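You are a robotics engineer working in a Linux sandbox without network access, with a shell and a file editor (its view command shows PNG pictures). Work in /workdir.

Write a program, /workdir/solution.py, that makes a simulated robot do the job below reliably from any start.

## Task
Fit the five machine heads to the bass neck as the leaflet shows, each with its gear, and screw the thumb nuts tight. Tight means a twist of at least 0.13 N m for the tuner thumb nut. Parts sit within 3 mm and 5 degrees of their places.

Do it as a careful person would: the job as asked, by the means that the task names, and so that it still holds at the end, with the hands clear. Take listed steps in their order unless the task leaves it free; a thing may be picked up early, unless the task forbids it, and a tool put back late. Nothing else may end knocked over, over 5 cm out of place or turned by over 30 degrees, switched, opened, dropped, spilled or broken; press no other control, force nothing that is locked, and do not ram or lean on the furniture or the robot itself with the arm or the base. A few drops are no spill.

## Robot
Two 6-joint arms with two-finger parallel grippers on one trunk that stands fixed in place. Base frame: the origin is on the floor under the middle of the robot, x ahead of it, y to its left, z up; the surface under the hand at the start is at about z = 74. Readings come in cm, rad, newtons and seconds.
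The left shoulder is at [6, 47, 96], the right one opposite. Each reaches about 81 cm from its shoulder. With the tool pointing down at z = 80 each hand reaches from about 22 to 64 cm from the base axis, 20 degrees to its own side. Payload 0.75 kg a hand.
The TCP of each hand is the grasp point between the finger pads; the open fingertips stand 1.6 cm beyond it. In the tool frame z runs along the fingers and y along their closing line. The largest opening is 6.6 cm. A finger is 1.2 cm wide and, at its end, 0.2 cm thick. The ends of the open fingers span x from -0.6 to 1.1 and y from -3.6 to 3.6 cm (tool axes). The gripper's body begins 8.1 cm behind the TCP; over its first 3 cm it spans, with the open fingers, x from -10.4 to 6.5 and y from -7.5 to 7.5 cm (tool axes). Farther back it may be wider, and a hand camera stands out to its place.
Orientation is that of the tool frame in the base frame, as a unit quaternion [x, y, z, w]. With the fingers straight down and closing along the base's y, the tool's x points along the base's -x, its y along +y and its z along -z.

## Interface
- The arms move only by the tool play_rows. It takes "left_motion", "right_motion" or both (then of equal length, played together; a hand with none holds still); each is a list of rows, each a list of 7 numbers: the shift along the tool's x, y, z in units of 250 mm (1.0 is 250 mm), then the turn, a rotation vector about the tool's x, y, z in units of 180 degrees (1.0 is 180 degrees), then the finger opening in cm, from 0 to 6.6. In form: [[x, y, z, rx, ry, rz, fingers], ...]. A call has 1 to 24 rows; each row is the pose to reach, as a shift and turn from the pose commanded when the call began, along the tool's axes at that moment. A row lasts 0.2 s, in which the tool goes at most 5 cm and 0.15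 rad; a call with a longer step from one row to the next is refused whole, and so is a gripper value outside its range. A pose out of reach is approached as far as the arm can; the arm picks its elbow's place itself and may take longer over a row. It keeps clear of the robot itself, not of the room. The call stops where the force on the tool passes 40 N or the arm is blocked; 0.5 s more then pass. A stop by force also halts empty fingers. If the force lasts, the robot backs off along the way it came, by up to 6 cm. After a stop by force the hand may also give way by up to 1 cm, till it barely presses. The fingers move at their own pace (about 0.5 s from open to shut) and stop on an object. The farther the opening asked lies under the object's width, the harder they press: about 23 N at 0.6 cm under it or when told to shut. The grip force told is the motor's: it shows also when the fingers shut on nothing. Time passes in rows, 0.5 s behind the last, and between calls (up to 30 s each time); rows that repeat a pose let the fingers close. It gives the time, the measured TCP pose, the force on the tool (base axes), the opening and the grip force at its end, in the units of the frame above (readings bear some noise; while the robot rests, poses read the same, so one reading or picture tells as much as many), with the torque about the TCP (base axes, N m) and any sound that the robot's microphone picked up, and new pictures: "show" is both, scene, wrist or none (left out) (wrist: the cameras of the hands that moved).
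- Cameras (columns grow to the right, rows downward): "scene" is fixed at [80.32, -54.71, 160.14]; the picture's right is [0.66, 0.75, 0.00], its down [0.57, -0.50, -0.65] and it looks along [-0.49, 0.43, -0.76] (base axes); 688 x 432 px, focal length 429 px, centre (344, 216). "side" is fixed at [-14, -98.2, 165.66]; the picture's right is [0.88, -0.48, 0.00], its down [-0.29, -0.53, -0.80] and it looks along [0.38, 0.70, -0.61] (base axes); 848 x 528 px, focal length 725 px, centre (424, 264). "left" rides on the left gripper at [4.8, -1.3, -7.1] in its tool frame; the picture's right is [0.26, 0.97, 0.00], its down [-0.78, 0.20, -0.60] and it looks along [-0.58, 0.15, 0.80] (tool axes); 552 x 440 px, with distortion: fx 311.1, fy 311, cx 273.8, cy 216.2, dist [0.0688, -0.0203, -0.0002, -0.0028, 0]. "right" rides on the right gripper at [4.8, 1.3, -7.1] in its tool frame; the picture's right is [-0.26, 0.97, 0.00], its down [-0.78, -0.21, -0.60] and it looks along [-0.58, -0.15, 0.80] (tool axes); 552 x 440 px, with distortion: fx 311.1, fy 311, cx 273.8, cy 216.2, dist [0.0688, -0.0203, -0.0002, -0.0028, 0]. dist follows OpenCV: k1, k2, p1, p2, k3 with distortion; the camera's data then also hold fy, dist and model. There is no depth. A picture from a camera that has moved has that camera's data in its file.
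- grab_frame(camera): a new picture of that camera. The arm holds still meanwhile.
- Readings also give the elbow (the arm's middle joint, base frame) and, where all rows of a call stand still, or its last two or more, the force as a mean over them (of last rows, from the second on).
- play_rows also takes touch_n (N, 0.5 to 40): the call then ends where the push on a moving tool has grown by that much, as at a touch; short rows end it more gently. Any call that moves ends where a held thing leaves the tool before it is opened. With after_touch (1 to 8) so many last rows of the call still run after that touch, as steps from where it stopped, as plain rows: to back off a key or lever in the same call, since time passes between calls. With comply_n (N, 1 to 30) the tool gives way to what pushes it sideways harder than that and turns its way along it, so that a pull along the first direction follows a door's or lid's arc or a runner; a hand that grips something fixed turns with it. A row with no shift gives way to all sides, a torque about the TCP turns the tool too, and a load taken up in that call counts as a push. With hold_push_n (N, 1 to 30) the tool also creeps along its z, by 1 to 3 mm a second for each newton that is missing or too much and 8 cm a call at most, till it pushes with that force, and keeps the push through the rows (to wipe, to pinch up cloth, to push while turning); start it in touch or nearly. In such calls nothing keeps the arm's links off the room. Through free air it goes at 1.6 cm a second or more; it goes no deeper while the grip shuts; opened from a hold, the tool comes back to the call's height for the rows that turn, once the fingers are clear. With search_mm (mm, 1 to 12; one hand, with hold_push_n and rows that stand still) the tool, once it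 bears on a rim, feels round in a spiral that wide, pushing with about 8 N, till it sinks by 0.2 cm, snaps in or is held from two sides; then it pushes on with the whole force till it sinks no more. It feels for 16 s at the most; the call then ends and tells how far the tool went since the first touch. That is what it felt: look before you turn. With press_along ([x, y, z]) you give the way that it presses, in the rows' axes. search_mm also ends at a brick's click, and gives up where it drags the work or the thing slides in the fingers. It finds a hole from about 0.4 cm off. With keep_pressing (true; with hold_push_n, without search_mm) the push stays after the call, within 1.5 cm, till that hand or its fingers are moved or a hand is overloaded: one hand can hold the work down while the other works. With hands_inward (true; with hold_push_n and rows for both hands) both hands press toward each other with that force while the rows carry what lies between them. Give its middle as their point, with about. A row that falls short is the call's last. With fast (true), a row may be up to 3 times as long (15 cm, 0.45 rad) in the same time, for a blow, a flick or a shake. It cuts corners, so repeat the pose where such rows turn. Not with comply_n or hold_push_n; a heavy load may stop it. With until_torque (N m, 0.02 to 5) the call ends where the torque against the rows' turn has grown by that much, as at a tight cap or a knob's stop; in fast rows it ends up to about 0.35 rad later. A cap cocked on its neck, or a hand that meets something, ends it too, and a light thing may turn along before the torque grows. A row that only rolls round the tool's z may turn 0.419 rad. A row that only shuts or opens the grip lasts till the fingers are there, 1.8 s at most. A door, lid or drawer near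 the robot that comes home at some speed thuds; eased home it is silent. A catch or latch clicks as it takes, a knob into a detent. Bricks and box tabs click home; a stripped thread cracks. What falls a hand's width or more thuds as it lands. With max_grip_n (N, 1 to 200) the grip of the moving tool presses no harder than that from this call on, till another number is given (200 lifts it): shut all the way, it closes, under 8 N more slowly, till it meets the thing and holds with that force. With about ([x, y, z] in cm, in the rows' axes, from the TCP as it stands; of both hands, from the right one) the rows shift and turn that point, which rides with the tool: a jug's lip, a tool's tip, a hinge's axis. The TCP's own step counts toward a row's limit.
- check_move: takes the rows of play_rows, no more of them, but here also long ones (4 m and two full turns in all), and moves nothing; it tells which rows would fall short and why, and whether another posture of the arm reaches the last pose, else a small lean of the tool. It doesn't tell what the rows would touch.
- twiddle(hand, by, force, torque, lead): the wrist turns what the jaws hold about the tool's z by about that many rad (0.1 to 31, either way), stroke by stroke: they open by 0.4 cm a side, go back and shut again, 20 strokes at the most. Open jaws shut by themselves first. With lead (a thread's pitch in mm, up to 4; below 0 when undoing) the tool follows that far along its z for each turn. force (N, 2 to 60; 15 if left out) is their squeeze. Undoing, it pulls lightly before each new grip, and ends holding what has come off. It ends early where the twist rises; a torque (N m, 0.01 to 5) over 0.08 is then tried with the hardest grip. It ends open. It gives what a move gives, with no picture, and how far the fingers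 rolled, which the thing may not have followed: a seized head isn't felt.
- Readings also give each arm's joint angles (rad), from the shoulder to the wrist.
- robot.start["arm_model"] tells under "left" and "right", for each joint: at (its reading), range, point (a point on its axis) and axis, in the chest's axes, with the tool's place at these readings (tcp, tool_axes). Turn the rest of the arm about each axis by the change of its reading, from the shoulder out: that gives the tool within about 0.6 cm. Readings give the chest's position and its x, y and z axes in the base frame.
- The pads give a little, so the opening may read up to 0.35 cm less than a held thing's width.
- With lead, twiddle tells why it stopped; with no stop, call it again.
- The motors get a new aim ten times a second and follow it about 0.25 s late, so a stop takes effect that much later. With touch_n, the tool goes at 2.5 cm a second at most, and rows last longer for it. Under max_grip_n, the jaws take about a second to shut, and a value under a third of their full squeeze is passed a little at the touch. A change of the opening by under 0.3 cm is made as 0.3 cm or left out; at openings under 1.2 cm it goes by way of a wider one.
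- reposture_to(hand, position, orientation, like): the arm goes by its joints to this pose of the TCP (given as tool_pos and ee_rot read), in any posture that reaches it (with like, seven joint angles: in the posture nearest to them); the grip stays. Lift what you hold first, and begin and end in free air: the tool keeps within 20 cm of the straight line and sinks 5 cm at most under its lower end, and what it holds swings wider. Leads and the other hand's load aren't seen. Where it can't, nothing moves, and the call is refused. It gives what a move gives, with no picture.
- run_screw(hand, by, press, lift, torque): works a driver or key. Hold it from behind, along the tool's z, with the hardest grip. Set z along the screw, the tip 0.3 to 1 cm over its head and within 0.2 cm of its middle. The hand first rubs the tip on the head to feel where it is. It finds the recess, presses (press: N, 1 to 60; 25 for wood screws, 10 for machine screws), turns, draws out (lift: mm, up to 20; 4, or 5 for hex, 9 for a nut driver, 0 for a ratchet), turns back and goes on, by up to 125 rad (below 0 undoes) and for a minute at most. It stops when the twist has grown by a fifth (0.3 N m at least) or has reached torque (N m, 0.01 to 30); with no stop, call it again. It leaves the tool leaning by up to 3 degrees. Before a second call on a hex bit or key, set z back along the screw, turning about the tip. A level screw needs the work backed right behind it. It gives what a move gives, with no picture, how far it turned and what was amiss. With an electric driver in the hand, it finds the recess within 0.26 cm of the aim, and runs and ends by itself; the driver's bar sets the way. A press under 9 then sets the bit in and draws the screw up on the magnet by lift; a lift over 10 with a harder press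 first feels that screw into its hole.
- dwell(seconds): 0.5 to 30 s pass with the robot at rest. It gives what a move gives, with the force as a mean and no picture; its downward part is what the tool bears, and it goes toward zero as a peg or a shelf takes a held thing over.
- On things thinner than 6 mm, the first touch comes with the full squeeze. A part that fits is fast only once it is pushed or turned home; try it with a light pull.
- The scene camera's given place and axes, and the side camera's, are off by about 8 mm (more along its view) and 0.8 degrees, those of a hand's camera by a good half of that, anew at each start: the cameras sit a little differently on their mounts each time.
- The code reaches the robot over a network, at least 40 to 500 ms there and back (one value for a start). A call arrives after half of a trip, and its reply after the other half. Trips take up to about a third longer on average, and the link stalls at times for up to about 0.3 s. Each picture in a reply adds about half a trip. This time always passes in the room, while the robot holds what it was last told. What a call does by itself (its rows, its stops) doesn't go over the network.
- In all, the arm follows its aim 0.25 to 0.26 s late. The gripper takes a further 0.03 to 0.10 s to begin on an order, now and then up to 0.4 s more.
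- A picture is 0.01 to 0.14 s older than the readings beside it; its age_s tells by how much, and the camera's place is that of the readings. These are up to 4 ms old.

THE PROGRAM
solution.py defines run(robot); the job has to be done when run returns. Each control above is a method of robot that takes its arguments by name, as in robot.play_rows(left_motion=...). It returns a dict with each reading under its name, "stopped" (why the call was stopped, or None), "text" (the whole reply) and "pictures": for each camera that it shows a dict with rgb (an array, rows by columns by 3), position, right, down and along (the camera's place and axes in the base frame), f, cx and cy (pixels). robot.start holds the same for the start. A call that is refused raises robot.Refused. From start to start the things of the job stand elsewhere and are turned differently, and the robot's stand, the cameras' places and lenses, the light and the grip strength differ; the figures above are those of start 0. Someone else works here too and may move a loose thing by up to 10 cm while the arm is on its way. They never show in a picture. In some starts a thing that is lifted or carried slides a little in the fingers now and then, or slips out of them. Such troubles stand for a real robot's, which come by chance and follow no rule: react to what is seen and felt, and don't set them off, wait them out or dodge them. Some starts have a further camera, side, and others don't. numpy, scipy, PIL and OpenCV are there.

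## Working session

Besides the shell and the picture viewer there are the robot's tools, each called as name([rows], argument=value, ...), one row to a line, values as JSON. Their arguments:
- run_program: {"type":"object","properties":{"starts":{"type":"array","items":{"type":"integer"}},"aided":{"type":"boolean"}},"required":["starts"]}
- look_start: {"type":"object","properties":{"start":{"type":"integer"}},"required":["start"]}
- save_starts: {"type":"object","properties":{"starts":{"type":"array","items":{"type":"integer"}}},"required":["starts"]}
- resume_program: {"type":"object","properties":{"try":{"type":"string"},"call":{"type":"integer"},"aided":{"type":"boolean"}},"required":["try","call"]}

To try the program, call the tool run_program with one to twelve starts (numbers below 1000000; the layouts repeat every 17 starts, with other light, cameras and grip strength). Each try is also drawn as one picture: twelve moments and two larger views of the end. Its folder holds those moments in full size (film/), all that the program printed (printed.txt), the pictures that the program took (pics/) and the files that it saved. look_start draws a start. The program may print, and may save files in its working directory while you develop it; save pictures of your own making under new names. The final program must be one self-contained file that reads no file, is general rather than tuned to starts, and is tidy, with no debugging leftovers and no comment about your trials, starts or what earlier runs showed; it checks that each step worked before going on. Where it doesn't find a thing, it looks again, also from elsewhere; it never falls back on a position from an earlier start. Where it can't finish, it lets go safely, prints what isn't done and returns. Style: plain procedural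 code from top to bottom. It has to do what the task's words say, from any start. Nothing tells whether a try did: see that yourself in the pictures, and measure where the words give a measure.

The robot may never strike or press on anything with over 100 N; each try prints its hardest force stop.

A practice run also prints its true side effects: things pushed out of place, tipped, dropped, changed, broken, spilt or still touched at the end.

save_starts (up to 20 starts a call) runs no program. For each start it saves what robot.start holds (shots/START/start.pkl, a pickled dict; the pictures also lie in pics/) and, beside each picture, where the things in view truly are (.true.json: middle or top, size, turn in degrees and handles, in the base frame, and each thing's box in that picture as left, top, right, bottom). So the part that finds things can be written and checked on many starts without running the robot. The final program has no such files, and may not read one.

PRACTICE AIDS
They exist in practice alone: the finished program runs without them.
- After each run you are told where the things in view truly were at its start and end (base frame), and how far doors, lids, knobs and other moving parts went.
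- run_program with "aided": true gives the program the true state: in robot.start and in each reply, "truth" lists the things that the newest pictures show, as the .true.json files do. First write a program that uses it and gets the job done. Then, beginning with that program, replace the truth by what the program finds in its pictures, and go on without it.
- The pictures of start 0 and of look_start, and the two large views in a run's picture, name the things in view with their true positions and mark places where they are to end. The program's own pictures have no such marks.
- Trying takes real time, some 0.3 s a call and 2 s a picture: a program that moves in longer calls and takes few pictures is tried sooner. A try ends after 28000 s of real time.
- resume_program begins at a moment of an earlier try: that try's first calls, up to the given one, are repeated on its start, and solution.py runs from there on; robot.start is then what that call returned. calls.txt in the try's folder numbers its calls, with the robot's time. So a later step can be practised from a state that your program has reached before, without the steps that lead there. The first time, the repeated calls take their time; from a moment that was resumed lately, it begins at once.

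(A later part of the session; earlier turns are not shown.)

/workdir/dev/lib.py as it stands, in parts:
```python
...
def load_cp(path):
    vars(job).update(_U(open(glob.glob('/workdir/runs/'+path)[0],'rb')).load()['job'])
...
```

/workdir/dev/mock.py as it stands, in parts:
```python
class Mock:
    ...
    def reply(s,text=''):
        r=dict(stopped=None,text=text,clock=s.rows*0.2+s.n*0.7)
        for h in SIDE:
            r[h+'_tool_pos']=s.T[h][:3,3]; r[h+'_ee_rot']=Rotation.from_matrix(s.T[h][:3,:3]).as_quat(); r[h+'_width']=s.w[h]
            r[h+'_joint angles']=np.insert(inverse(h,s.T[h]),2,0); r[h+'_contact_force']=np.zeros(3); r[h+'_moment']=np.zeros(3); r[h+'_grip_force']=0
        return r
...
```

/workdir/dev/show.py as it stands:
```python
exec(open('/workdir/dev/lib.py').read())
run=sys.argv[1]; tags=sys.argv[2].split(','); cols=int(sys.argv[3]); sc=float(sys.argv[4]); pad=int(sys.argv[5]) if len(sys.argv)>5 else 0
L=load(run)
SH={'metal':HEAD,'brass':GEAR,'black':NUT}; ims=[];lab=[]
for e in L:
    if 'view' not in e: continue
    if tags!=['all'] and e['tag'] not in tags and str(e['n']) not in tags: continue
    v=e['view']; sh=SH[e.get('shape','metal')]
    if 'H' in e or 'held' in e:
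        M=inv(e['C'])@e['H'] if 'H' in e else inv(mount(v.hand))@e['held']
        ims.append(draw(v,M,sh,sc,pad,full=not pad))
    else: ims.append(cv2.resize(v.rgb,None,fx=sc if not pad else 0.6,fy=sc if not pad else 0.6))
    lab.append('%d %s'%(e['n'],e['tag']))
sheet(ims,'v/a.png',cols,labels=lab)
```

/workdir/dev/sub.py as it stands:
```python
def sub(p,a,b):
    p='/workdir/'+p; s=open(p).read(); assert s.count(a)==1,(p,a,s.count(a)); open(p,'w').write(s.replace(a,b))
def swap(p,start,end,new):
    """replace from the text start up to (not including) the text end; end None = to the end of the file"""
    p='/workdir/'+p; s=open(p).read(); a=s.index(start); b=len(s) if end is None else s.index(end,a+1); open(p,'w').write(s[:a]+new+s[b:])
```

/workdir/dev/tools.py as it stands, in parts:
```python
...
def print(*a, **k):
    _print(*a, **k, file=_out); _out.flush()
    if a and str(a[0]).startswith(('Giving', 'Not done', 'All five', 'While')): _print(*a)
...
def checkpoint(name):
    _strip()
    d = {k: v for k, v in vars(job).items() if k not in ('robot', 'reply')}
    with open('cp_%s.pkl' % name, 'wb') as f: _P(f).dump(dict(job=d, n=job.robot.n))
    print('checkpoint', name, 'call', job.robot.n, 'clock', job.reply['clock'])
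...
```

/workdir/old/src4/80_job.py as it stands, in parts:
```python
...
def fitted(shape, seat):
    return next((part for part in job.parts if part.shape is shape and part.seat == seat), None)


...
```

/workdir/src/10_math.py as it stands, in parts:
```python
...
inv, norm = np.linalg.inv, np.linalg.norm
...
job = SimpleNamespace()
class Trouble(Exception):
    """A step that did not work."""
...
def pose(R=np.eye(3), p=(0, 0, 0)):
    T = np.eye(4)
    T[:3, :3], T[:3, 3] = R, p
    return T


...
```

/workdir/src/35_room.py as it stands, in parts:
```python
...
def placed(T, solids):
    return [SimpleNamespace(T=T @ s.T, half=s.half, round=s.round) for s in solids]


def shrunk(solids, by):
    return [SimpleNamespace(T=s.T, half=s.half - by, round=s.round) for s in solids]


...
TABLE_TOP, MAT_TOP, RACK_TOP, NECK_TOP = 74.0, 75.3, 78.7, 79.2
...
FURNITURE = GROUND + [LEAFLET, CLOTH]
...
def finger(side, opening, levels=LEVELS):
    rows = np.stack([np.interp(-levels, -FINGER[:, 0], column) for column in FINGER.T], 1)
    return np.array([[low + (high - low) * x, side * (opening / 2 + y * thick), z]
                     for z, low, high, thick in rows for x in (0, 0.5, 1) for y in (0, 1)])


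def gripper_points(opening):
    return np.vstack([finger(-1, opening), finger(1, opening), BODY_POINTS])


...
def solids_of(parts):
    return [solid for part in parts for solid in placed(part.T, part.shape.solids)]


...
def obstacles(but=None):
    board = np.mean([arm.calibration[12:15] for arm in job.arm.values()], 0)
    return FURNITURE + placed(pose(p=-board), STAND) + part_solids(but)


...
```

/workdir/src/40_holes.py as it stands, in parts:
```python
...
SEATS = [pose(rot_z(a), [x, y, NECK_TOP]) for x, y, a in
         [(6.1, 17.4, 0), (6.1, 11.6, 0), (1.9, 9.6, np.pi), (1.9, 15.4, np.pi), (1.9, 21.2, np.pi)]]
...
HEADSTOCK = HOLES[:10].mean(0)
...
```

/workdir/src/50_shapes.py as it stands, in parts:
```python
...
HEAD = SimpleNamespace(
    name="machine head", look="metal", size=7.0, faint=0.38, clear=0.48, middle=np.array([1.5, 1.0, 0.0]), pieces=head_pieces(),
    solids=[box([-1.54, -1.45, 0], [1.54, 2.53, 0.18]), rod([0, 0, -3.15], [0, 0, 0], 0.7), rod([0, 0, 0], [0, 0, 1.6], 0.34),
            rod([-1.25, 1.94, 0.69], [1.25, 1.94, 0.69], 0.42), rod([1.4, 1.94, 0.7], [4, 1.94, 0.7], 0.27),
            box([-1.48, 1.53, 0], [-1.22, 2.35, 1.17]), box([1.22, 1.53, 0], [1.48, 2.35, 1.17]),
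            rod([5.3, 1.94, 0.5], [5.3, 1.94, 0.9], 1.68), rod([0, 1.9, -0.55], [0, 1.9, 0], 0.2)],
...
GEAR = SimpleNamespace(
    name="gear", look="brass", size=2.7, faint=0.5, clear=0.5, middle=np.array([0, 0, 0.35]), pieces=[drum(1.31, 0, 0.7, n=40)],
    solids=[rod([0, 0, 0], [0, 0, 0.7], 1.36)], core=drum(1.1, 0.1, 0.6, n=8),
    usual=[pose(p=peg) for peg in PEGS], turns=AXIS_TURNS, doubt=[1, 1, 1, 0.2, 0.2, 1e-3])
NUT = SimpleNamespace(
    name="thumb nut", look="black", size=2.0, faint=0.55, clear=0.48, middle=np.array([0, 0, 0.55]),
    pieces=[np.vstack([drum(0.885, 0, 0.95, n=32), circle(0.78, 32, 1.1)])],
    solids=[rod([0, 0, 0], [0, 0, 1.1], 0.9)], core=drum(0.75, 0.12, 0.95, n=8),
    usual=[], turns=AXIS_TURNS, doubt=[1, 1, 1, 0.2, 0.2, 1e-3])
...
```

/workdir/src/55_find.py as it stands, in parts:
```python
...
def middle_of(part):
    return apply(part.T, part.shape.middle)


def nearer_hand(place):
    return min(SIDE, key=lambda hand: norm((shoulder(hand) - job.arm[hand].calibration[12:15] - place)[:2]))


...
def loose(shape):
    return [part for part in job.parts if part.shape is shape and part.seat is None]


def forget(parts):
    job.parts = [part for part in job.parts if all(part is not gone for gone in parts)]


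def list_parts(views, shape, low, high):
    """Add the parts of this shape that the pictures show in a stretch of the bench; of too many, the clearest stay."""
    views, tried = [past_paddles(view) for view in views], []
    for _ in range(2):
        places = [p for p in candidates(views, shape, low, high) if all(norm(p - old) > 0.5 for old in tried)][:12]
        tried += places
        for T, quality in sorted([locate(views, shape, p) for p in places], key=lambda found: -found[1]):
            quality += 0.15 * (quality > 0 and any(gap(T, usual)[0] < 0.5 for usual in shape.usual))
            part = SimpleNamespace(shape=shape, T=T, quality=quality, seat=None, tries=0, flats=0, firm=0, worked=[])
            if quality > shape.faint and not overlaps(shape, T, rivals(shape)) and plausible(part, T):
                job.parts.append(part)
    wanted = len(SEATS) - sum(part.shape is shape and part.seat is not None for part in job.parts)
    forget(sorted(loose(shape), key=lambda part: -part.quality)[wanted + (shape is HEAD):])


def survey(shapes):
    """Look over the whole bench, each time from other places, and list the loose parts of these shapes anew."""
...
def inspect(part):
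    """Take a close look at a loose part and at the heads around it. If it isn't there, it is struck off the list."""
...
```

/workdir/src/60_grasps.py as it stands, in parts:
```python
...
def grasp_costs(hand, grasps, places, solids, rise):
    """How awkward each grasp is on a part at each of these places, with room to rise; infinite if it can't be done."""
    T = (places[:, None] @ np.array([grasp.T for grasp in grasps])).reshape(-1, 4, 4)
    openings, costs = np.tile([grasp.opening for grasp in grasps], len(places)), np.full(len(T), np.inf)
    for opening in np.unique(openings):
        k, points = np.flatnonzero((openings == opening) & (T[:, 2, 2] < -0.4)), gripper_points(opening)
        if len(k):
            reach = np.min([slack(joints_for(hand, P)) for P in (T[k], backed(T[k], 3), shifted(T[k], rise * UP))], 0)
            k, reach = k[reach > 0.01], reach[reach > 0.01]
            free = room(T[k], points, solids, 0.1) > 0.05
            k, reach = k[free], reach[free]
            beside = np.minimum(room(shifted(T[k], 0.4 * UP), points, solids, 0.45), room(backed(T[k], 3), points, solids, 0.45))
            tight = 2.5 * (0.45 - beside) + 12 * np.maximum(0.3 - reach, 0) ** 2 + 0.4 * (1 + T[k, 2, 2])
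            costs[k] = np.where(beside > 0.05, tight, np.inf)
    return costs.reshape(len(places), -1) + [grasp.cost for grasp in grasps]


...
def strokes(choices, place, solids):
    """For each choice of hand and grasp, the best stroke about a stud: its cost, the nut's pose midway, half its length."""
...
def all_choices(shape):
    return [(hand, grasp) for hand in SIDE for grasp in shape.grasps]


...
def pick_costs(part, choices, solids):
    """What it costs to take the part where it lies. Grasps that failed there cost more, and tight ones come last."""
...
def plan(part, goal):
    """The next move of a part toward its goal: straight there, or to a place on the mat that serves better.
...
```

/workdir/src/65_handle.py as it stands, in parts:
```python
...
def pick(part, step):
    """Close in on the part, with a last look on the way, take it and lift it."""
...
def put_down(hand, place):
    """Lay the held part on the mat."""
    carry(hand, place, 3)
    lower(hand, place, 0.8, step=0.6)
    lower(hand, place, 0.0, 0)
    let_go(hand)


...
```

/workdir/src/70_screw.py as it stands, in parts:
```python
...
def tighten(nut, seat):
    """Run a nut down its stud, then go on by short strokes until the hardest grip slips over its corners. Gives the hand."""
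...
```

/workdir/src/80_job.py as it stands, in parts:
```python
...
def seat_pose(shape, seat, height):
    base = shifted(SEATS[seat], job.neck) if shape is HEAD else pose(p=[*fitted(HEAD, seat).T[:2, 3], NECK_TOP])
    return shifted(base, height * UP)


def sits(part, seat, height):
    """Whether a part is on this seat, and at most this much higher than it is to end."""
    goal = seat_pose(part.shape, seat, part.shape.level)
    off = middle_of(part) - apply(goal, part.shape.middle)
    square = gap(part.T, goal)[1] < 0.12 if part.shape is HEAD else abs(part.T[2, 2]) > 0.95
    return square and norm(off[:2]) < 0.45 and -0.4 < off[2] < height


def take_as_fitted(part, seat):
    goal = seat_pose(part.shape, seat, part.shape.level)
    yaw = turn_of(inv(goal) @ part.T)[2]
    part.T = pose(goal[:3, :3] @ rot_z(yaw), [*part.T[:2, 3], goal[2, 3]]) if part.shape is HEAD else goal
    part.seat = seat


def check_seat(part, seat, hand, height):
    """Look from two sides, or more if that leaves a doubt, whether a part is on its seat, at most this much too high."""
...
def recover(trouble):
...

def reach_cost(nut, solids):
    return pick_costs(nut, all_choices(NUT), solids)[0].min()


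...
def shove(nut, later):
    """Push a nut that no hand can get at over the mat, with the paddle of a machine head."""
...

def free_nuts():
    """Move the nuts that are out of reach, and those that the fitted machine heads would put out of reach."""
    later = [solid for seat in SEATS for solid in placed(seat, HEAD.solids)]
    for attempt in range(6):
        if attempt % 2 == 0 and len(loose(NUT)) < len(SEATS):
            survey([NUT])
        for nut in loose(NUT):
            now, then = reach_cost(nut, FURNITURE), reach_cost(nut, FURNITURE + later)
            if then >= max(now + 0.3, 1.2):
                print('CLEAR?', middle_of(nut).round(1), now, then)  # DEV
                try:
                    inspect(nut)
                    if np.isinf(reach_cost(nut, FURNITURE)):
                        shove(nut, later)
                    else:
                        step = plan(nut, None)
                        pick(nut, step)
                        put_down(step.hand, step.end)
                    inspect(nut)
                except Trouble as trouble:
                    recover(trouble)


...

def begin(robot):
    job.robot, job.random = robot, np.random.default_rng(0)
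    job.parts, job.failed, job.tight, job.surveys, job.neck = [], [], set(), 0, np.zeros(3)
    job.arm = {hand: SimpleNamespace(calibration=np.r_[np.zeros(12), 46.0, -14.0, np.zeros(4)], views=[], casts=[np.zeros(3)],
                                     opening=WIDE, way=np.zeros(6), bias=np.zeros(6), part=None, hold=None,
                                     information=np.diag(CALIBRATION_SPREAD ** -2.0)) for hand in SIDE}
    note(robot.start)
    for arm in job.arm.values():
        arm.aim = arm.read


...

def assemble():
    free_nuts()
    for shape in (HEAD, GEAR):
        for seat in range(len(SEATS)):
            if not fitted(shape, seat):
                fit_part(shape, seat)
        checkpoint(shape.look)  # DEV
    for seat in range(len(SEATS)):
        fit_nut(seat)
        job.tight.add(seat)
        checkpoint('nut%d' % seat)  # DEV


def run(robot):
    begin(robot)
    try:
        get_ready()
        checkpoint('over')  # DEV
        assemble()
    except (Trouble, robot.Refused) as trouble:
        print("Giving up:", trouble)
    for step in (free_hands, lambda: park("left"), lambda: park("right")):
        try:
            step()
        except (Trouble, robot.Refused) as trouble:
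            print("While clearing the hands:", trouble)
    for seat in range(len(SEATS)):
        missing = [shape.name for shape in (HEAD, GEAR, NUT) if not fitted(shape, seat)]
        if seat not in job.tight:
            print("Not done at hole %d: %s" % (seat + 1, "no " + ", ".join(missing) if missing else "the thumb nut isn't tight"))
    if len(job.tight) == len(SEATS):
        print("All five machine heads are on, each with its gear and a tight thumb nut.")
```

```bash
cd /workdir; cut -c1-190 runs/051_start17/out.txt | head -90; cat /tmp/surv.txt
```

```text
PLAN 1446 t3378 thumb nut 4 right rim -35.0 [-1.1 13.  75.3] tilt 0.0 [ 1.8 21.3 80.6] 2.5 q 0.59
   last look q 0.65 [ 0.06 -0.02  0.  ] 0.0
  ! 1450 play_rows right joints allow a turn about the tool's z of: [1.222, -4.712] | stopped in row 5 (right hand): the held thing left the tool; the commanded pose is now the measured one
Trying again: the right hand was stopped: stopped in row 5 (right hand): the held thing left the tool; the commanded pose is now the measured one
PLAN 1458 t3409 thumb nut 4 left rim 41.0 [-1.1 13.  75.3] tilt 0.0 [ 1.8 21.3 80.6] 2.84 q 0.68
   last look q 0.00 [0. 0. 0.] 0.0
Trying again: the thumb nut no longer lies where it was seen
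PLAN 1472 t3453 thumb nut 4 left rim -35.0 [-1.  12.9 75.3] tilt 0.0 [ 1.8 21.3 80.6] 2.79 q 0.51
   last look q 0.61 [-0.09  0.07 -0.  ] 0.0
  ! 1478 play_rows left joints allow a turn about the tool's z of: [4.363, -1.571] | stopped in row 5 (left hand): the held thing left the tool; the commanded pose is now the measured one
Trying again: the left hand was stopped: stopped in row 5 (left hand): the held thing left the tool; the commanded pose is now the measured one
Trying again: no thumb nut lies where one was seen
Trying again: no thumb nut lies where one was seen
PLAN 1556 t3683 thumb nut 4 right rim 28.0 [-1.  13.  75.3] tilt 0.0 [-10.5  22.   75.3] 2.98 q 0.52
   last look q 0.63 [-0.12  0.06 -0.  ] 0.0
   last look q 0.42 [-0.02 -0.16 -0.  ] 0.0
  ! 1561 play_rows right joints allow a turn about the tool's z of: [4.538, -1.396] | stops so far: 1, the hardest at 42 N | stopped in row 5 (right hand): the force on the tool passed its l
Trying again: the right hand was stopped: stopped in row 5 (right hand): the force on the tool passed its limit at 42 N (the readings are from after the stop); the commanded pose is now the 
PLAN 1569 t3709 thumb nut 4 left rim 20.0 [-1.  13.  75.3] tilt 0.0 [ 1.8 21.3 80.6] 2.73 q 0.53
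   last look q 0.67 [-0.05  0.03 -0.  ] 0.0
   last look q 0.70 [ 0.03 -0.02 -0.  ] 0.0
  ! 1577 play_rows left joints allow a turn about the tool's z of: [0.873, -5.061] | stops so far: 2, the hardest at 42 N | stopped in row 7 (left hand): the force on the tool passed its lim
Trying again: the left hand was stopped: stopped in row 7 (left hand): the force on the tool passed its limit at 40 N (the readings are from after the stop); the commanded pose is now the me
PLAN 1587 t3769 thumb nut 4 right rim -35.0 [-1.  13.  75.3] tilt 0.0 [ 1.8 21.3 80.6] 3.18 q 0.48
   last look q 0.61 [-0.01  0.02  0.  ] 0.0
  ! 1591 play_rows right joints allow a turn about the tool's z of: [1.222, -4.712] | stops so far: 3, the hardest at 42 N | stopped in row 7 (right hand): the force on the tool passed its l
Trying again: the right hand was stopped: stopped in row 7 (right hand): the force on the tool passed its limit at 40 N (the readings are from after the stop); the commanded pose is now the 
PLAN 1626 t3870 thumb nut 4 left rim -35.0 [-1.  13.  75.3] tilt 0.0 [ 1.8 21.3 80.6] 3.48 q 0.61
   last look q 0.63 [-0.02  0.02  0.  ] 0.0
   last look q 0.65 [-0.02 -0.01 -0.  ] 0.0
  ! 1633 play_rows left joints allow a turn about the tool's z of: [4.363, -1.571] | stops so far: 4, the hardest at 42 N | stopped in row 7 (left hand): the force on the tool passed its lim
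Trying again: the left hand was stopped: stopped in row 7 (left hand): the force on the tool passed its limit at 40 N (the readings are from after the stop); the commanded pose is now the me
PLAN 1642 t3913 thumb nut 4 right rim 28.0 [-0.9 12.9 75.3] tilt 0.0 [-13.5  10.   75.3] 3.7 q 0.56
   last look q 0.62 [-0.1   0.08 -0.  ] 0.0
  ! 1645 play_rows right joints allow a turn about the tool's z of: [4.538, -1.396] | stops so far: 5, the hardest at 42 N | stopped in row 5 (right hand): the force on the tool passed its l
Trying again: the right hand was stopped: stopped in row 5 (right hand): the force on the tool passed its limit at 40 N (the readings are from after the stop); the commanded pose is now the 
Trying again: no thumb nut lies where one was seen
PLAN 1712 t4086 thumb nut 4 left rim 41.0 [-1.  13.  75.3] tilt 0.0 [ 1.8 21.3 80.6] 3.55 q 0.57
   last look q 0.45 [ 0.12 -0.54  0.  ] 0.0
   last look q 0.38 [-0.06 -0.2   0.  ] 0.0
Trying again: the thumb nut no longer lies where it was seen
Trying again: no thumb nut lies where one was seen
Traceback (most recent call last):
  File "solution.py", line 2138, in run
    try: f(robot)
         ~^^^^^^^
  File "solution.py", line 2153, in run
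    fit_nut(4)
    ~~~~~~~^^^
  File "solution.py", line 2011, in fit_nut
    fit_part(NUT, seat)
    ~~~~~~~~^^^^^^^^^^^
  File "solution.py", line 2004, in fit_part
    raise Trouble("a %s can't be fitted" % shape.name)
<run_path>.Trouble: a thumb nut can't be fitted

17  0.88 0.86 0.84 0.88 0.84 | 0.82 0.77 0.80 0.90 0.85 | 0.81 0.82 0.75 0.73 0.72 | 66s
18  0.89 0.86 0.86 0.96 0.90 | 0.96 0.97 0.98 0.95 0.97 | 0.76 0.71 0.77 0.79 0.78 | 62s
19  0.83 0.82 0.77 0.84 0.81 FALSE[12. 45. 80.]0.45 | 0.89 0.86 0.82 0.88 0.90 | 0.73 0.83 0.81 0.77 0.81 | 69s
20  0.83 1.01 1.00 0.87 0.90 | 0.83 0.84 MISS[ -6. -15.] 0.87 0.86 | 0.77 0.86 0.76 0.78 0.82 | 65s
21  0.92 0.91 MISS[-14.  20.] 0.87 MISS[-14.  38.] FALSE[-19.  34.  78.]0.42 | 0.97 0.97 0.96 0.93 0.94 | 0.79 0.85 0.69 0.75 0.76 | 55s
24  0.92 1.00 0.91 0.94 0.92 | MISS[-6. -4.] 0.86 0.90 0.86 0.97 FALSE[ 2. -1. 79.]0.52 | 0.79 0.80 0.70 0.81 0.78 | 52s
25  0.92 0.89 0.91 0.85 0.93 | 0.91 0.92 0.96 0.93 0.94 | 0.84 0.78 0.82 0.71 0.84 | 56s
30  0.83 0.84 0.95 0.87 0.83 | 0.74 0.72 MISS[ -6. -15.] 0.84 0.71 FALSE[ 8. 16. 80.]0.62 | 0.77 0.73 0.79 0.75 0.79 | 68s
31  0.86 0.92 0.86 0.96 0.96 | 0.97 0.92 0.83 0.93 0.96 | 0.83 0.87 0.80 0.76 0.70 | 59s
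32  0.83 0.65 0.87 0.86 0.90 | 0.82 0.65 0.87 0.88 0.73 | 0.81 0.78 0.81 0.73 0.79 | 54s
33  0.76 0.90 0.76 0.75 MISS[-19.  37.] FALSE[  8. -44.  81.]0.43 | 0.91 0.80 0.81 0.84 0.84 | 0.77 0.73 0.72 0.71 0.75 | 61s
63  0.90 0.77 MISS[-18.  33.] 0.89 0.94 | 0.79 0.85 0.84 0.85 0.92 | 0.75 0.69 0.73 0.82 0.73 | 56s
```

```bash
cd /workdir && python3 dev/show.py 051_start17 last,inspect 6 0.5
```

```text
(no output)
```

View /workdir/v/a.png

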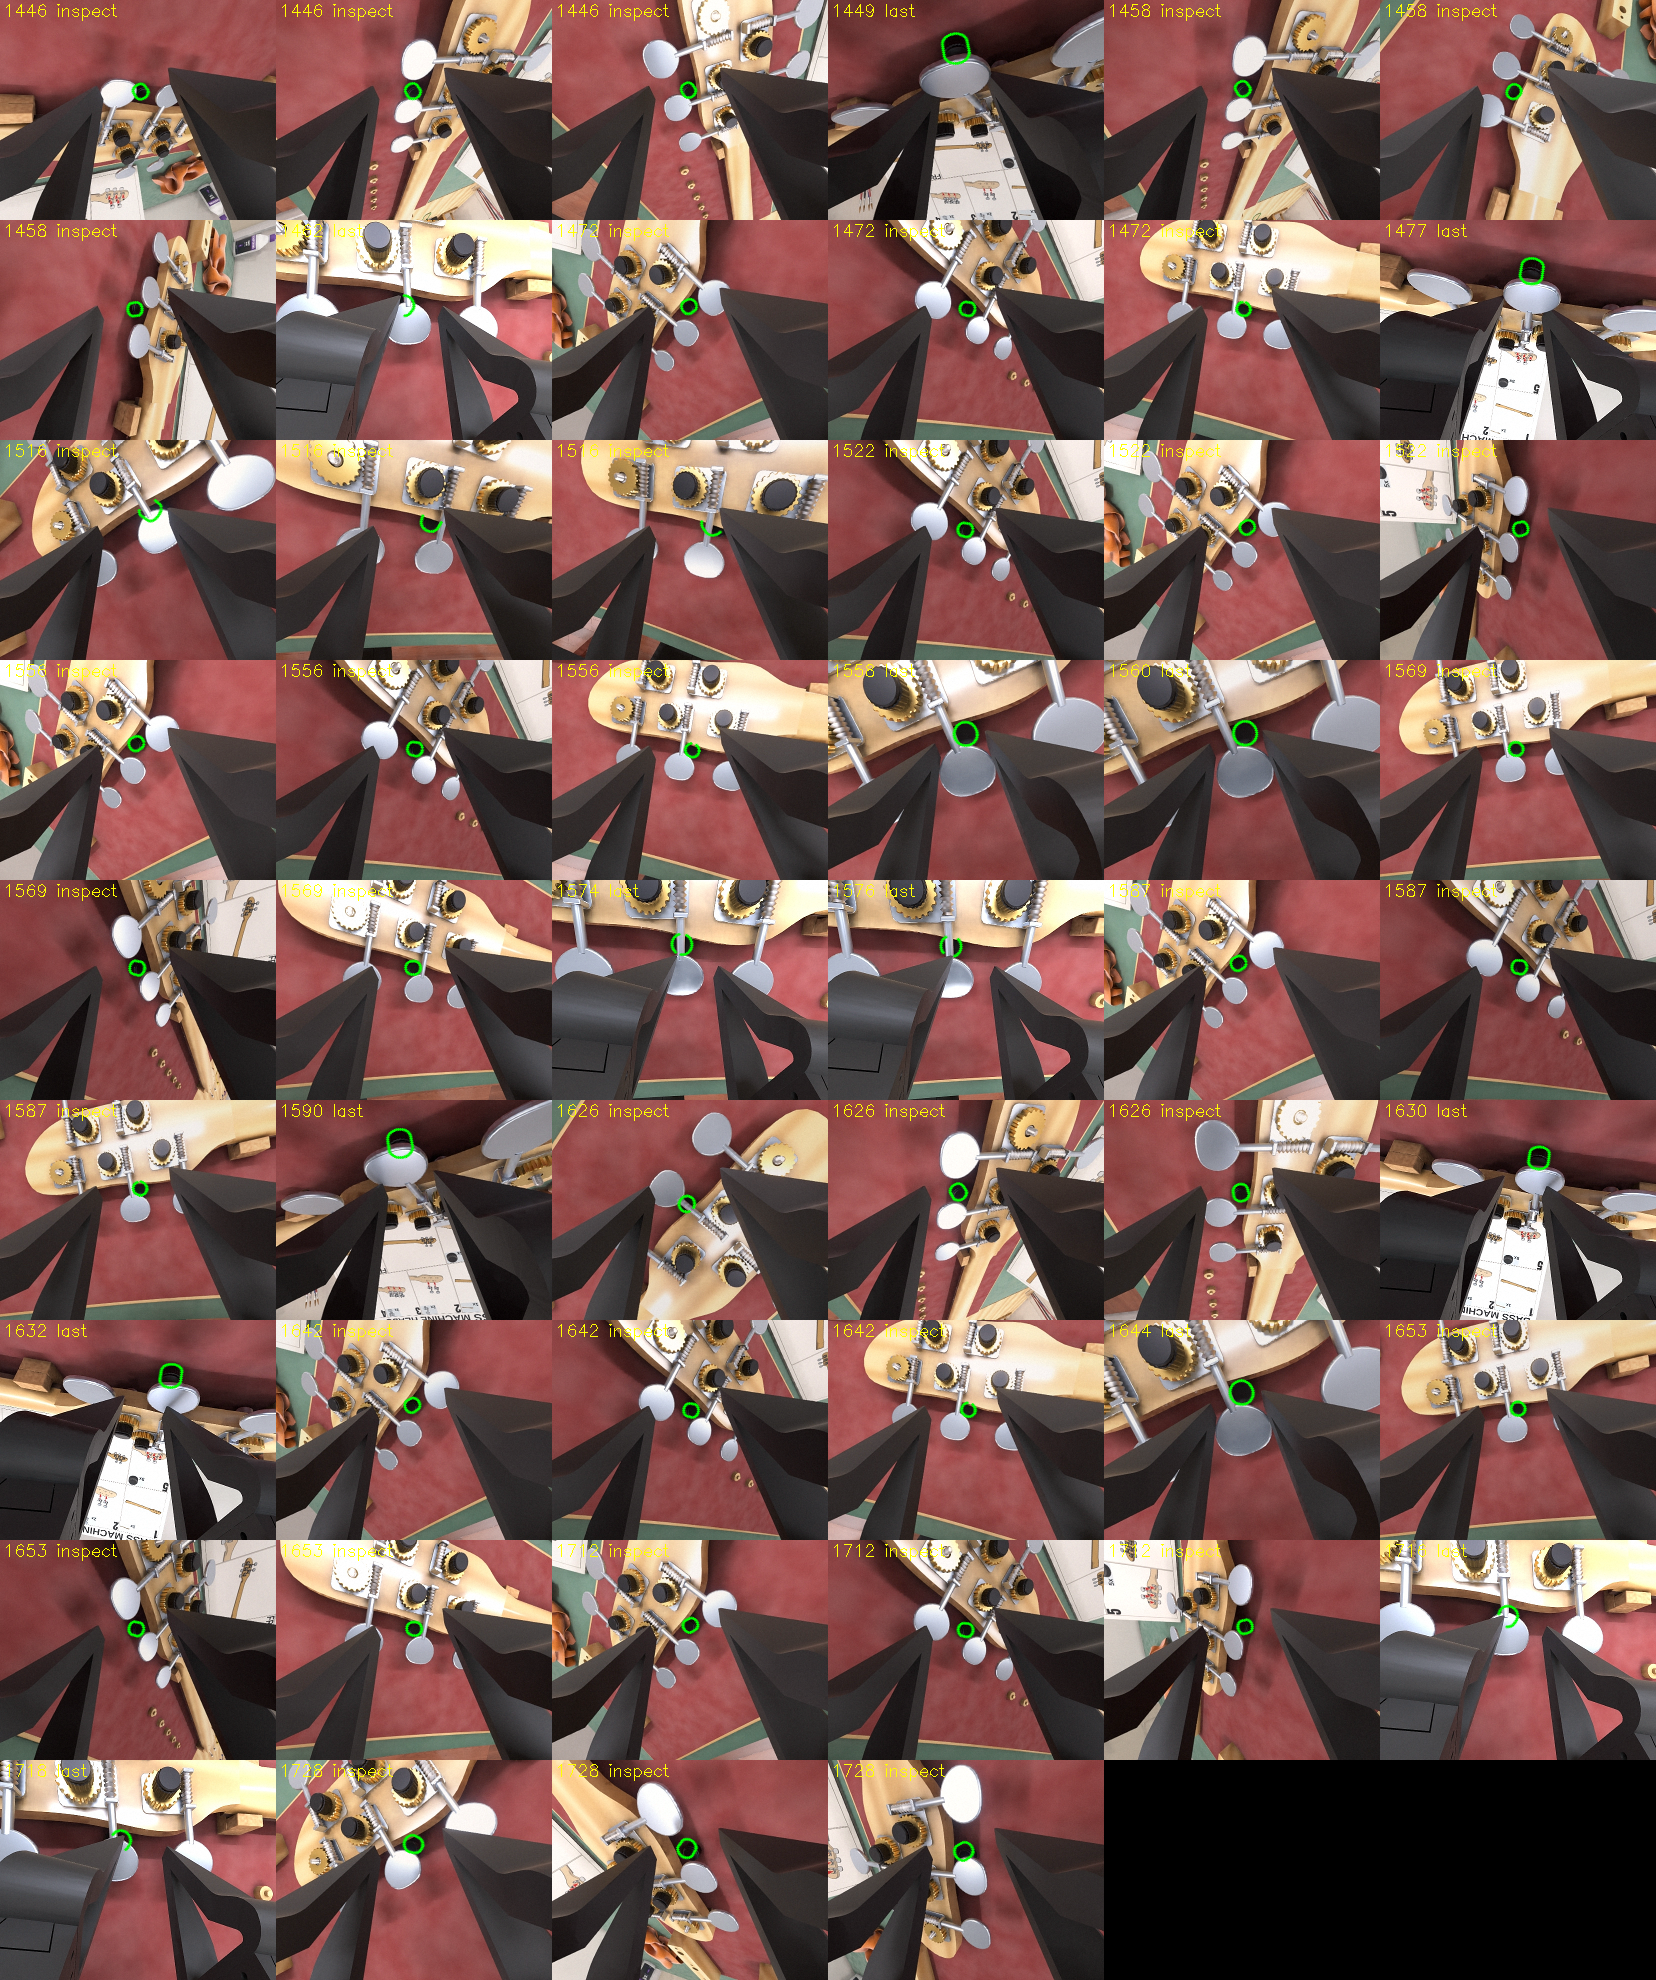

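```bash
cd /workdir && cat > dev/t_zone.py <<'E'
exec(open('/workdir/dev/lib.py').read())
if 'zone' in sys.argv:
    load_cp('050_start17/cp_brass.pkl'); forget(loose(NUT))
    for y in np.arange(4.5,25,1.5):
        print('%4.1f'%y,' '.join('%4.1f'%reach_cost(SimpleNamespace(shape=NUT,T=pose(p=[x,y,75.3])),obstacles()) for x in (-6,-5,-4,-3,-2,-1,0,8,9,10,11,12,13,14)))
for run in ('050_start63','050_start24','050_start17'):
  for seat,cp in enumerate(['brass','nut0','nut1','nut2','nut3']):
    load_cp('%s/cp_%s.pkl'%(run,cp)); ch=all_choices(NUT)
    c,P,h=strokes(ch,seat_pose(NUT,seat,NUT.release),obstacles()); k=c.argmin()
    print(run,seat,ch[k][0],np.degrees(np.arcsin(ch[k][1].T[2,0])).round(),c[k].round(2),h[k].round(2),np.isfinite(c).sum())
E
python3 dev/t_zone.py; cat src/70_screw.py; sed -n 1,30p src/10_math.py
```

```text
050_start63 0 right -52.0 2.7 0.26 3
050_start63 1 right -46.0 1.06 0.44 9
050_start63 2 right -41.0 0.4 0.79 18
050_start63 3 right -41.0 0.91 0.44 17
050_start63 4 left -41.0 0.73 0.52 21
050_start24 0 left -41.0 0.51 0.79 19
050_start24 1 right -46.0 0.95 0.52 18
050_start24 2 right -41.0 0.38 0.79 34
050_start24 3 left -35.0 0.26 0.79 33
050_start24 4 left -20.0 0.07 0.79 25
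050_start17 0 left -35.0 0.18 0.79 36
050_start17 1 right -20.0 0.06 0.79 30
050_start17 2 right 0.0 0.0 0.79 40
050_start17 3 right -20.0 0.06 0.79 45
050_start17 4 left -10.0 0.02 0.79 43


# ---------------------------------------------------------------- screwing a thumb nut

FLAT = np.pi / 4      # a nut has eight flats and settles between the fingers on a pair of them
RUN = 42              # flats by which a nut surely runs free from the tip of the stud
GRIP_LEVEL = 1.05     # the fingers work as on a nut this far over the headstock
PRESS = 0.15          # and aim this much lower while they turn it


def swing(hand, midway, grasp, angle, height=0.0, opening=None, learn=0.0):
    """Turn the hand about the upright axis of a nut, to an angle from midway."""
    now = turn_of(inv(midway) @ tool(hand) @ inv(grasp.T))[2]
    angles = np.linspace(now, angle, int(abs(angle - now) / 0.135) + 2)[1:]
    poses = np.array([shifted(midway, height * UP) @ pose(rot_z(a)) for a in angles]) @ grasp.T
    follow(hand, joints_for(hand, poses), opening, learn)


def stroke(hand, midway, grasp, half, steps, grip=True):
    """Go back with open fingers, grip the nut and turn it on by steps. Gives the twist and the opening after each."""
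    arm, felt = job.arm[hand], []
    swing(hand, midway, grasp, half, 0, grasp.opening, 0.5)
    for angle in np.linspace(half, -half, steps + 1)[1:]:
        swing(hand, midway, grasp, angle, -PRESS * grip, 0 if grip else None)
        felt.append((arm.moment[2], arm.width))
        aside = (tool(hand) @ inv(grasp.T) - midway)[:3, 3]
        print('   stroke %d %s a %.2f Mz %.2f w %.2f g %.0f F %s at %s %s' % (job.robot.n, 'grip' if grip else 'idle', angle, arm.moment[2], arm.width, job.reply[hand + '_grip_force'], arm.force, aside.round(2), said()[:200] if 'heard' in said() or 'crack' in said() else ''))  # DEV
        if arm.width < 1.2:
            raise Trouble("the thumb nut isn't between the fingers")
        if norm(aside[:2]) > 0.4 or grip and aside[2] > 0.2:
            break
    return np.array(felt).T


def insert_nut(hand, place, seat):
    """Set the nut on the tip of the stud, turn it back until its thread can take, and give it a first turn."""
    arm, grasp, nut = job.arm[hand], job.arm[hand].grasp, job.arm[hand].part
    half = strokes([(hand, grasp)], place, obstacles())[2][0]
    place = over_stud(hand, place, seat)
    beside = shifted(place, 0.55 * tool(hand)[:3, 1] * [1, 1, 0])
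    rim = touch_down(hand, beside, 0.14, 0.14)
    if comes_off(hand, seat):
        feel_in(hand, place, seat, rim, 0.085)
    midway, as_held = pose(place[:3, :3], held_pose(hand)[:3, 3]), actual_grasp(hand)
    nut.T, nut.flats, nut.firm, arm.part = held_pose(hand), round(2 * half / FLAT), 0, None
    swing(hand, midway, as_held, half, -PRESS)
    swing(hand, midway, as_held, -half, -PRESS - 0.05)
    tell(hand, 'first turn, half %.2f rim %.2f' % (half, rim))  # DEV
    midway[2, 3] = NECK_TOP + GRIP_LEVEL + 0.2
    while nut.flats < 8:
        stroke(hand, midway, grasp, half, 1)
        nut.flats += round(2 * half / FLAT)
    set_fingers(hand, grasp.opening)
    move(hand, backed(tool(hand), 3), 0.6)


def tighten(nut, seat):
    """Run a nut down its stud, then go on by short strokes until the hardest grip slips over its corners. Gives the hand."""
    choices, place = all_choices(NUT), pose(p=[*fitted(HEAD, seat).T[:2, 3], NECK_TOP + GRIP_LEVEL])
    costs, middles, halves = strokes(choices, shifted(place, 0.2 * UP), obstacles(nut))
    k = np.argmin(costs + [0.5 * nut.worked.count(choice) for choice in range(len(costs))])
    if np.isinf(costs[k]):
        raise Trouble("no hand can turn the thumb nut")
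    (hand, grasp), midway, half = choices[k], shifted(middles[k], -0.2 * UP), halves[k]
    print('TIGHTEN', job.robot.n, 't%.0f' % job.reply['clock'], seat, hand, 'lean', np.degrees(np.arcsin(grasp.T[2, 0])).round(), 'half %.2f cost %.2f' % (half, costs[k]))  # DEV
    nut.worked.append(k)
    park(OTHER[hand])
    travel(hand, backed(midway @ grasp.T, 3), grasp.opening)
    move(hand, backed(midway @ grasp.T, 2.2), 0.5)
    midway[:2, 3] = find_stud(snap(hand), seat)[:2]
    for back in (1.2, 0.5, 0.0):
        move(hand, backed(midway @ grasp.T, back), 0.4)
    idle = stroke(hand, midway, grasp, half, 1, False)[0, 0]
    while nut.flats < RUN:
        nut.flats += round(2 * half / FLAT) if stroke(hand, midway, grasp, half, 1)[0, 0] < idle + 0.17 else RUN
    half = min(half, 5 * NOTCH)
    idle = np.median(stroke(hand, midway, grasp, half, 3, False)[0])
    for _ in range(120):
        twists, widths = stroke(hand, midway, grasp, half, 3)
        slipped = twists.max() > idle + 0.1 and (np.ptp(widths) > 0.04 or len(widths) < 3)
        nut.firm = nut.firm + 1 if slipped else max(nut.firm - 1, 0)
        print('   firm', nut.firm)  # DEV
        if nut.firm >= 3:
            break
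    set_fingers(hand, grasp.opening)
    move(hand, backed(tool(hand), 3), 0.6)
    if nut.firm < 3:
        raise Trouble("the thumb nut doesn't get tight")
    return hand
"""Fit five machine heads, their gears and their thumb nuts to the bass neck.

Lengths are in cm. Places are given in the board's frame: its origin is on the floor under
the middle of the work board, x runs across the board away from the robot, y along it toward
the headstock, z up. Each arm is calibrated against the holes in the headstock and the racks.
"""
from types import SimpleNamespace

import cv2
import numpy as np
from scipy import ndimage
from scipy.spatial.transform import Rotation

inv, norm = np.linalg.inv, np.linalg.norm
UP = np.array([0.0, 0.0, 1.0])
DOWN = np.diag([-1.0, 1.0, -1.0])
job = SimpleNamespace()


class Trouble(Exception):
    """A step that did not work."""


# ---------------------------------------------------------------- poses

def turn(vector):
    return cv2.Rodrigues(np.asarray(vector, float))[0]


def turn_of(R):
```

```bash
cd /workdir && cat > /tmp/p.py <<'E'
exec(open('/workdir/dev/sub.py').read())
sub('src/35_room.py','half=s.half - by, round','half=np.maximum(s.half - by, np.minimum(s.half, 0.2)), round')
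sub('src/35_room.py','''def gripper_points(opening):''','''BETWEEN_FINGERS = finger(1, 0, np.arange(-1.5, -6.4, -0.8))[::2]


def gripper_points(opening):''')
sub('src/60_grasps.py','''        k, points = np.flatnonzero((openings == opening) & (T[:, 2, 2] < -0.4)), gripper_points(opening)
''','''        k = np.flatnonzero((openings == opening) & (T[:, 2, 2] < -0.4))
        points = np.vstack([gripper_points(opening), BETWEEN_FINGERS])
''')
sub('src/10_math.py','''from types import SimpleNamespace
''','''from collections import Counter
from itertools import combinations
from types import SimpleNamespace
''')
sub('src/80_job.py','''def reach_cost(nut, solids):
    return pick_costs(nut, all_choices(NUT), solids)[0].min()
''','''def reach_cost(part, solids):
    return pick_costs(part, all_choices(part.shape), solids)[0].min()
''')
swap('src/80_job.py','def free_nuts():','def begin(','''def set_aside(part):
    """Move a part to a free place on the mat."""
    step = plan(part, None)
    part.seat = None
    pick(part, step)
    put_down(step.hand, step.end)


def free_parts(shape):
    """Move the gears or nuts that are out of reach, and those that the fitted machine heads would put out of reach."""
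    later = [solid for seat in SEATS for solid in placed(seat, HEAD.solids)]
    for attempt in range(6):
        if attempt % 2 == 0 and len(loose(shape)) < missing(shape):
            survey([shape])
        for part in loose(shape):
            now, then = reach_cost(part, FURNITURE), reach_cost(part, FURNITURE + later)
            if then >= max(now + 0.3, 1.2) and middle_of(part)[2] < NECK_TOP:
                print('CLEAR?', middle_of(part).round(1), now, then)  # DEV
                try:
                    inspect(part)
                    if shape is NUT and np.isinf(reach_cost(part, FURNITURE)):
                        shove(part, later)
                    else:
                        set_aside(part)
                    inspect(part)
                except Trouble as trouble:
                    recover(trouble)


def in_the_way(part):
    """The fitted parts, gears first, of the fewest seats without a nut that keep the hands from a gear or nut on the mat."""
    if part.shape is HEAD or middle_of(part)[2] > NECK_TOP - 1 or reach_cost(part, obstacles(part)) < 2:
        return []
    bare = [seat for seat in range(len(SEATS)) if fitted(HEAD, seat) and not fitted(NUT, seat)]
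    for count in (1, 2, 3):
        costs = {seats: reach_cost(part, FURNITURE + solids_of([other for other in job.parts if other.seat not in (None, *seats)]))
                 for seats in [(), *combinations(bare, count)]}
        seats = min(costs, key=costs.get)
        if costs[seats] < min(costs[()] - 0.3, 2 + count):
            return [fitted(shape, seat) for shape in (GEAR, HEAD) for seat in seats if fitted(shape, seat)]
    return []


def uncover(part, others):
    """Take the other parts off the headstock and move this one out from under their paddles."""
    for other in others:
        print('UNCOVER', job.robot.n, other.shape.name, other.seat)  # DEV
        set_aside(other)
        inspect(other)
    free_parts(part.shape)


def bring(part, seat):
    """Take a loose part to a seat, by way of the mat if it needs another grasp."""
    shape = part.shape
    for _ in range(5):
        inspect(part)
        for free in range(len(SEATS)):
            if not fitted(shape, free) and sits(part, free, 0.25 if shape is not NUT else 0.75):
                return take_as_fitted(part, free)
        others = in_the_way(part)
        if others:
            return uncover(part, others)
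        step = plan(part, seat_pose(shape, seat, shape.release))
        print('PLAN', job.robot.n, 't%.0f' % job.reply['clock'], shape.name, seat, step.hand, step.grasp.name, np.degrees(np.arcsin(step.grasp.T[2, 0] if step.grasp.name != 'post' else 0)).round(), step.start[:3, 3].round(1), 'tilt', np.degrees(np.arccos(step.start[2, 2].clip(-1, 1))).round(), step.end[:3, 3].round(1), step.cost.round(2), 'q %.2f' % part.quality)  # DEV
        pick(part, step)
        if step.last:
            shape.insert(step.hand, step.end, seat)
            if not check_seat(part, seat, step.hand, 0.25 if shape is HEAD else 0.75):
                raise Trouble("the %s doesn't sit right" % shape.name)
            return take_as_fitted(part, seat)
        put_down(step.hand, step.end)


def urgency(part, seat):
    """Near parts come first and those that gave trouble last, but one that is in the way on the seat before all."""
    return -1 if norm(middle_of(part) - SEATS[seat][:3, 3]) < 3 else norm(middle_of(part) - HEADSTOCK) + 15 * part.tries


def fit_part(shape, seat, attempt):
    """Try to get a part onto a seat. A lost nut is looked for early, while the machine heads can still come off."""
    if all(part.tries > 2 for part in loose(shape)) or shape is NUT and attempt < 3 and len(loose(NUT)) < missing(NUT):
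        survey([shape])
    if loose(shape):
        part = min(loose(shape), key=lambda p: urgency(p, seat))
        part.tries += 1
        bring(part, seat)


def finish_nut(seat):
    """Screw the nut on a seat tight. If that fails, see whether it is still on its stud."""
    nut = fitted(NUT, seat)
    try:
        if check_seat(nut, seat, tighten(nut, seat), 0.28):
            take_as_fitted(nut, seat)
            return job.tight.add(seat)
    except Trouble as trouble:
        recover(trouble)
    if not check_seat(nut, seat, nearer_hand(middle_of(nut)), 0.75):
        nut.seat = None


def to_do():
    """The steps that remain, in the leaflet's order, each as a shape and a seat."""
    return [(shape, seat) for shape in (HEAD, GEAR, NUT) for seat in range(len(SEATS))
            if (seat not in job.tight if shape is NUT else not fitted(shape, seat))]


''')
swap('src/80_job.py','def assemble():','def run(','''def assemble():
    attempts = Counter()
    while to_do():
        shape, seat = to_do()[0]
        checkpoint('%s%d_%d' % (shape.look, seat, attempts[shape.name, seat]))  # DEV
        attempts[shape.name, seat] += 1
        if attempts[shape.name, seat] > 24:
            raise Trouble("the %s for hole %d can't be fitted" % (shape.name, seat + 1))
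        try:
            if fitted(shape, seat):
                finish_nut(seat)
            else:
                fit_part(shape, seat, attempts[shape.name, seat])
        except Trouble as trouble:
            recover(trouble)


''')
sub('src/80_job.py','''        checkpoint('over')  # DEV
        assemble()''','''        checkpoint('over')  # DEV
        free_parts(NUT)
        assemble()''')
sub('src/80_job.py','''        missing = [shape.name for shape in (HEAD, GEAR, NUT) if not fitted(shape, seat)]
        if seat not in job.tight:
            print("Not done at hole %d: %s" % (seat + 1, "no " + ", ".join(missing) if missing else "the thumb nut isn't tight"))
    if len(job.tight) == len(SEATS):''','''        lacking = [shape.name for shape in (HEAD, GEAR, NUT) if not fitted(shape, seat)]
        if seat not in job.tight:
            print("Not done at hole %d: %s" % (seat + 1, "no " + ", ".join(lacking) if lacking else "the thumb nut isn't tight"))
    if not to_do():''')
sub('src/55_find.py','''def forget(parts):''','''def missing(shape):
    """How many parts of this shape are not on their seats yet."""
    return len(SEATS) - sum(part.shape is shape and part.seat is not None for part in job.parts)


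def forget(parts):''')
sub('src/55_find.py','''    wanted = len(SEATS) - sum(part.shape is shape and part.seat is not None for part in job.parts)
    forget(sorted(loose(shape), key=lambda part: -part.quality)[wanted + (shape is HEAD):])''','''    forget(sorted(loose(shape), key=lambda part: -part.quality)[missing(shape) + (shape is HEAD):])''')
E
python3 /tmp/p.py && python3 dev/t_zone.py zone; ls -la runs/050_start17/cp_*
```

```text
 4.5  0.0  0.0  0.1  0.1  0.2  1.4  2.6  inf  1.3  0.4  0.0  0.0  0.1  0.8
 6.0  0.1  0.2  0.7  0.8  1.2  3.3  inf  inf  2.2  1.5  0.7  0.1  0.1  0.8
 7.5  0.1  0.3  2.5  inf  inf  inf  inf  inf  inf  2.4  1.6  0.3  0.1  0.8
 9.0  0.1  0.3  2.5  inf  inf  inf  inf  inf  inf  2.6  1.7  0.9  1.0  0.8
10.5  0.1  0.3  2.8  inf  inf  inf  inf  inf  inf  inf  inf  3.1  2.5  2.6
12.0  0.1  0.3  2.5  inf  inf  inf  inf  inf  inf  inf  inf  inf  inf  inf
13.5  0.1  0.3  inf  inf  inf  inf  inf  inf  inf  inf  inf  inf  inf  inf
15.0  0.1  0.3  2.4  inf  inf  inf  inf  inf  inf  inf  inf  inf  inf  inf
16.5  0.1  0.3  2.8  inf  inf  inf  inf  inf  inf  inf  inf  inf  inf  inf
18.0  0.1  0.3  1.7  inf  inf  inf  inf  inf  inf  inf  inf  inf  inf  inf
19.5  0.1  0.3  2.5  inf  inf  inf  inf  inf  inf  inf  inf  inf  inf  inf
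21.0  0.1  0.2  0.3  0.5  2.7  inf  inf  inf  inf  2.8  2.2  1.7  2.4  inf
22.5  0.0  0.0  0.1  0.4  1.4  2.3  3.8  inf  2.3  1.1  0.5  0.1  0.1  1.0
24.0  0.0  0.0  0.0  0.1  0.4  0.1  1.4  1.3  0.8  0.1  0.1  0.1  0.1  0.2
050_start63 0 right -52.0 2.7 0.26 3
050_start63 1 right -46.0 1.06 0.44 9
050_start63 2 right -41.0 0.4 0.79 18
050_start63 3 right -41.0 0.91 0.44 17
050_start63 4 left -41.0 0.73 0.52 21
050_start24 0 left -41.0 0.51 0.79 19
050_start24 1 right -46.0 0.95 0.52 18
050_start24 2 right -41.0 0.38 0.79 34
050_start24 3 left -35.0 0.26 0.79 33
050_start24 4 left -20.0 0.07 0.79 25
050_start17 0 left -35.0 0.18 0.79 36
050_start17 1 right -20.0 0.06 0.79 30
050_start17 2 right 0.0 0.0 0.79 40
050_start17 3 right -20.0 0.06 0.79 45
050_start17 4 left -10.0 0.02 0.79 43
-rw-r--r-- 1 agent agent 1478437 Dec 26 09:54 runs/050_start17/cp_brass.pkl
-rw-r--r-- 1 agent agent 1475945 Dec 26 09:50 runs/050_start17/cp_metal.pkl
-rw-r--r-- 1 agent agent 1478508 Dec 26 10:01 runs/050_start17/cp_nut0.pkl
-rw-r--r-- 1 agent agent 1478626 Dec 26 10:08 runs/050_start17/cp_nut1.pkl
-rw-r--r-- 1 agent agent 1479346 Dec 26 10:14 runs/050_start17/cp_nut2.pkl
-rw-r--r-- 1 agent agent 1483335 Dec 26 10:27 runs/050_start17/cp_nut3.pkl
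-rw-r--r-- 1 agent agent 1472248 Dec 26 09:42 runs/050_start17/cp_over.pkl
```

```bash
cd /workdir && cat > /tmp/p.py <<'E'
exec(open('/workdir/dev/sub.py').read())
sub('src/80_job.py','''    bare = [seat for seat in range(len(SEATS)) if fitted(HEAD, seat) and not fitted(NUT, seat)]
    for count in (1, 2, 3):
        costs = {seats: reach_cost(part, FURNITURE + solids_of([other for other in job.parts if other.seat not in (None, *seats)]))
                 for seats in [(), *combinations(bare, count)]}
''','''    heads = [other for other in job.parts if other.shape is HEAD and other.seat is not None]
    for count in (1, 2, 3):
        costs = {seats: reach_cost(part, FURNITURE + solids_of([head for head in heads if head.seat not in seats]))
                 for seats in [(), *combinations([head.seat for head in heads if not fitted(NUT, head.seat)], count)]}
''')
E
python3 /tmp/p.py; cat > dev/t_way.py <<'E'
exec(open('/workdir/dev/lib.py').read())
load_cp('050_start17/cp_brass.pkl'); forget(loose(NUT))
for p in [(-1.05,13),(-1,10),(-3,16.5),(-0.5,19),(10,12),(11,16),(9.5,8)]:
    nut=SimpleNamespace(shape=NUT,T=pose(p=[*p,75.3]),seat=None); t=time.time()
    o=in_the_way(nut); print(p,[(x.shape.name,x.seat) for x in o],'%.1fs'%(time.time()-t))
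for seat in range(5):
    load_cp('050_start17/cp_brass.pkl')
    for sh in (GEAR,HEAD):
        part=fitted(sh,seat)
        try:
            s=plan(part,None); print(seat,sh.name,s.hand,s.grasp.name,np.degrees(np.arccos(-(s.start@s.grasp.T)[2,2])).round(),s.end[:3,3].round(1),'tilt',np.degrees(np.arccos(s.end[2,2])).round(),s.cost.round(2))
        except Trouble as e: print(seat,sh.name,e)
        forget([part])
E
python3 dev/t_way.py
```

```text
(-1.05, 13) [('gear', 3), ('machine head', 3)] 3.3s
(-1, 10) [('gear', 2), ('machine head', 2)] 3.4s
(-3, 16.5) [('gear', 4), ('machine head', 4)] 2.6s
(-0.5, 19) [('gear', 4), ('machine head', 4)] 2.8s
(10, 12) [] 6.4s
(11, 16) [] 5.6s
(9.5, 8) [] 7.0s
0 gear right rim 20.0 [-10.5   4.   75.3] tilt 0.0 30.2
0 machine head right stud 28.0 [-11.7  14.4  77.5] tilt 58.0 32.05
1 gear right rim 10.0 [-10.5   4.   75.3] tilt 0.0 30.04
1 machine head right stud 20.0 [-8.7 20.4 77.5] tilt 58.0 31.98
2 gear right rim 0.0 [-10.5   4.   75.3] tilt 0.0 30.0
2 machine head right stud 10.0 [-7.3 16.1 77.5] tilt 58.0 32.01
3 gear right rim 10.0 [-10.5   4.   75.3] tilt 0.0 30.03
3 machine head left stud 20.0 [-10.3  29.   77.5] tilt 58.0 31.98
4 gear left rim 10.0 [-13.5  16.   75.3] tilt 0.0 30.03
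4 machine head left stud 10.0 [-10.3  29.   77.5] tilt 58.0 31.96
```

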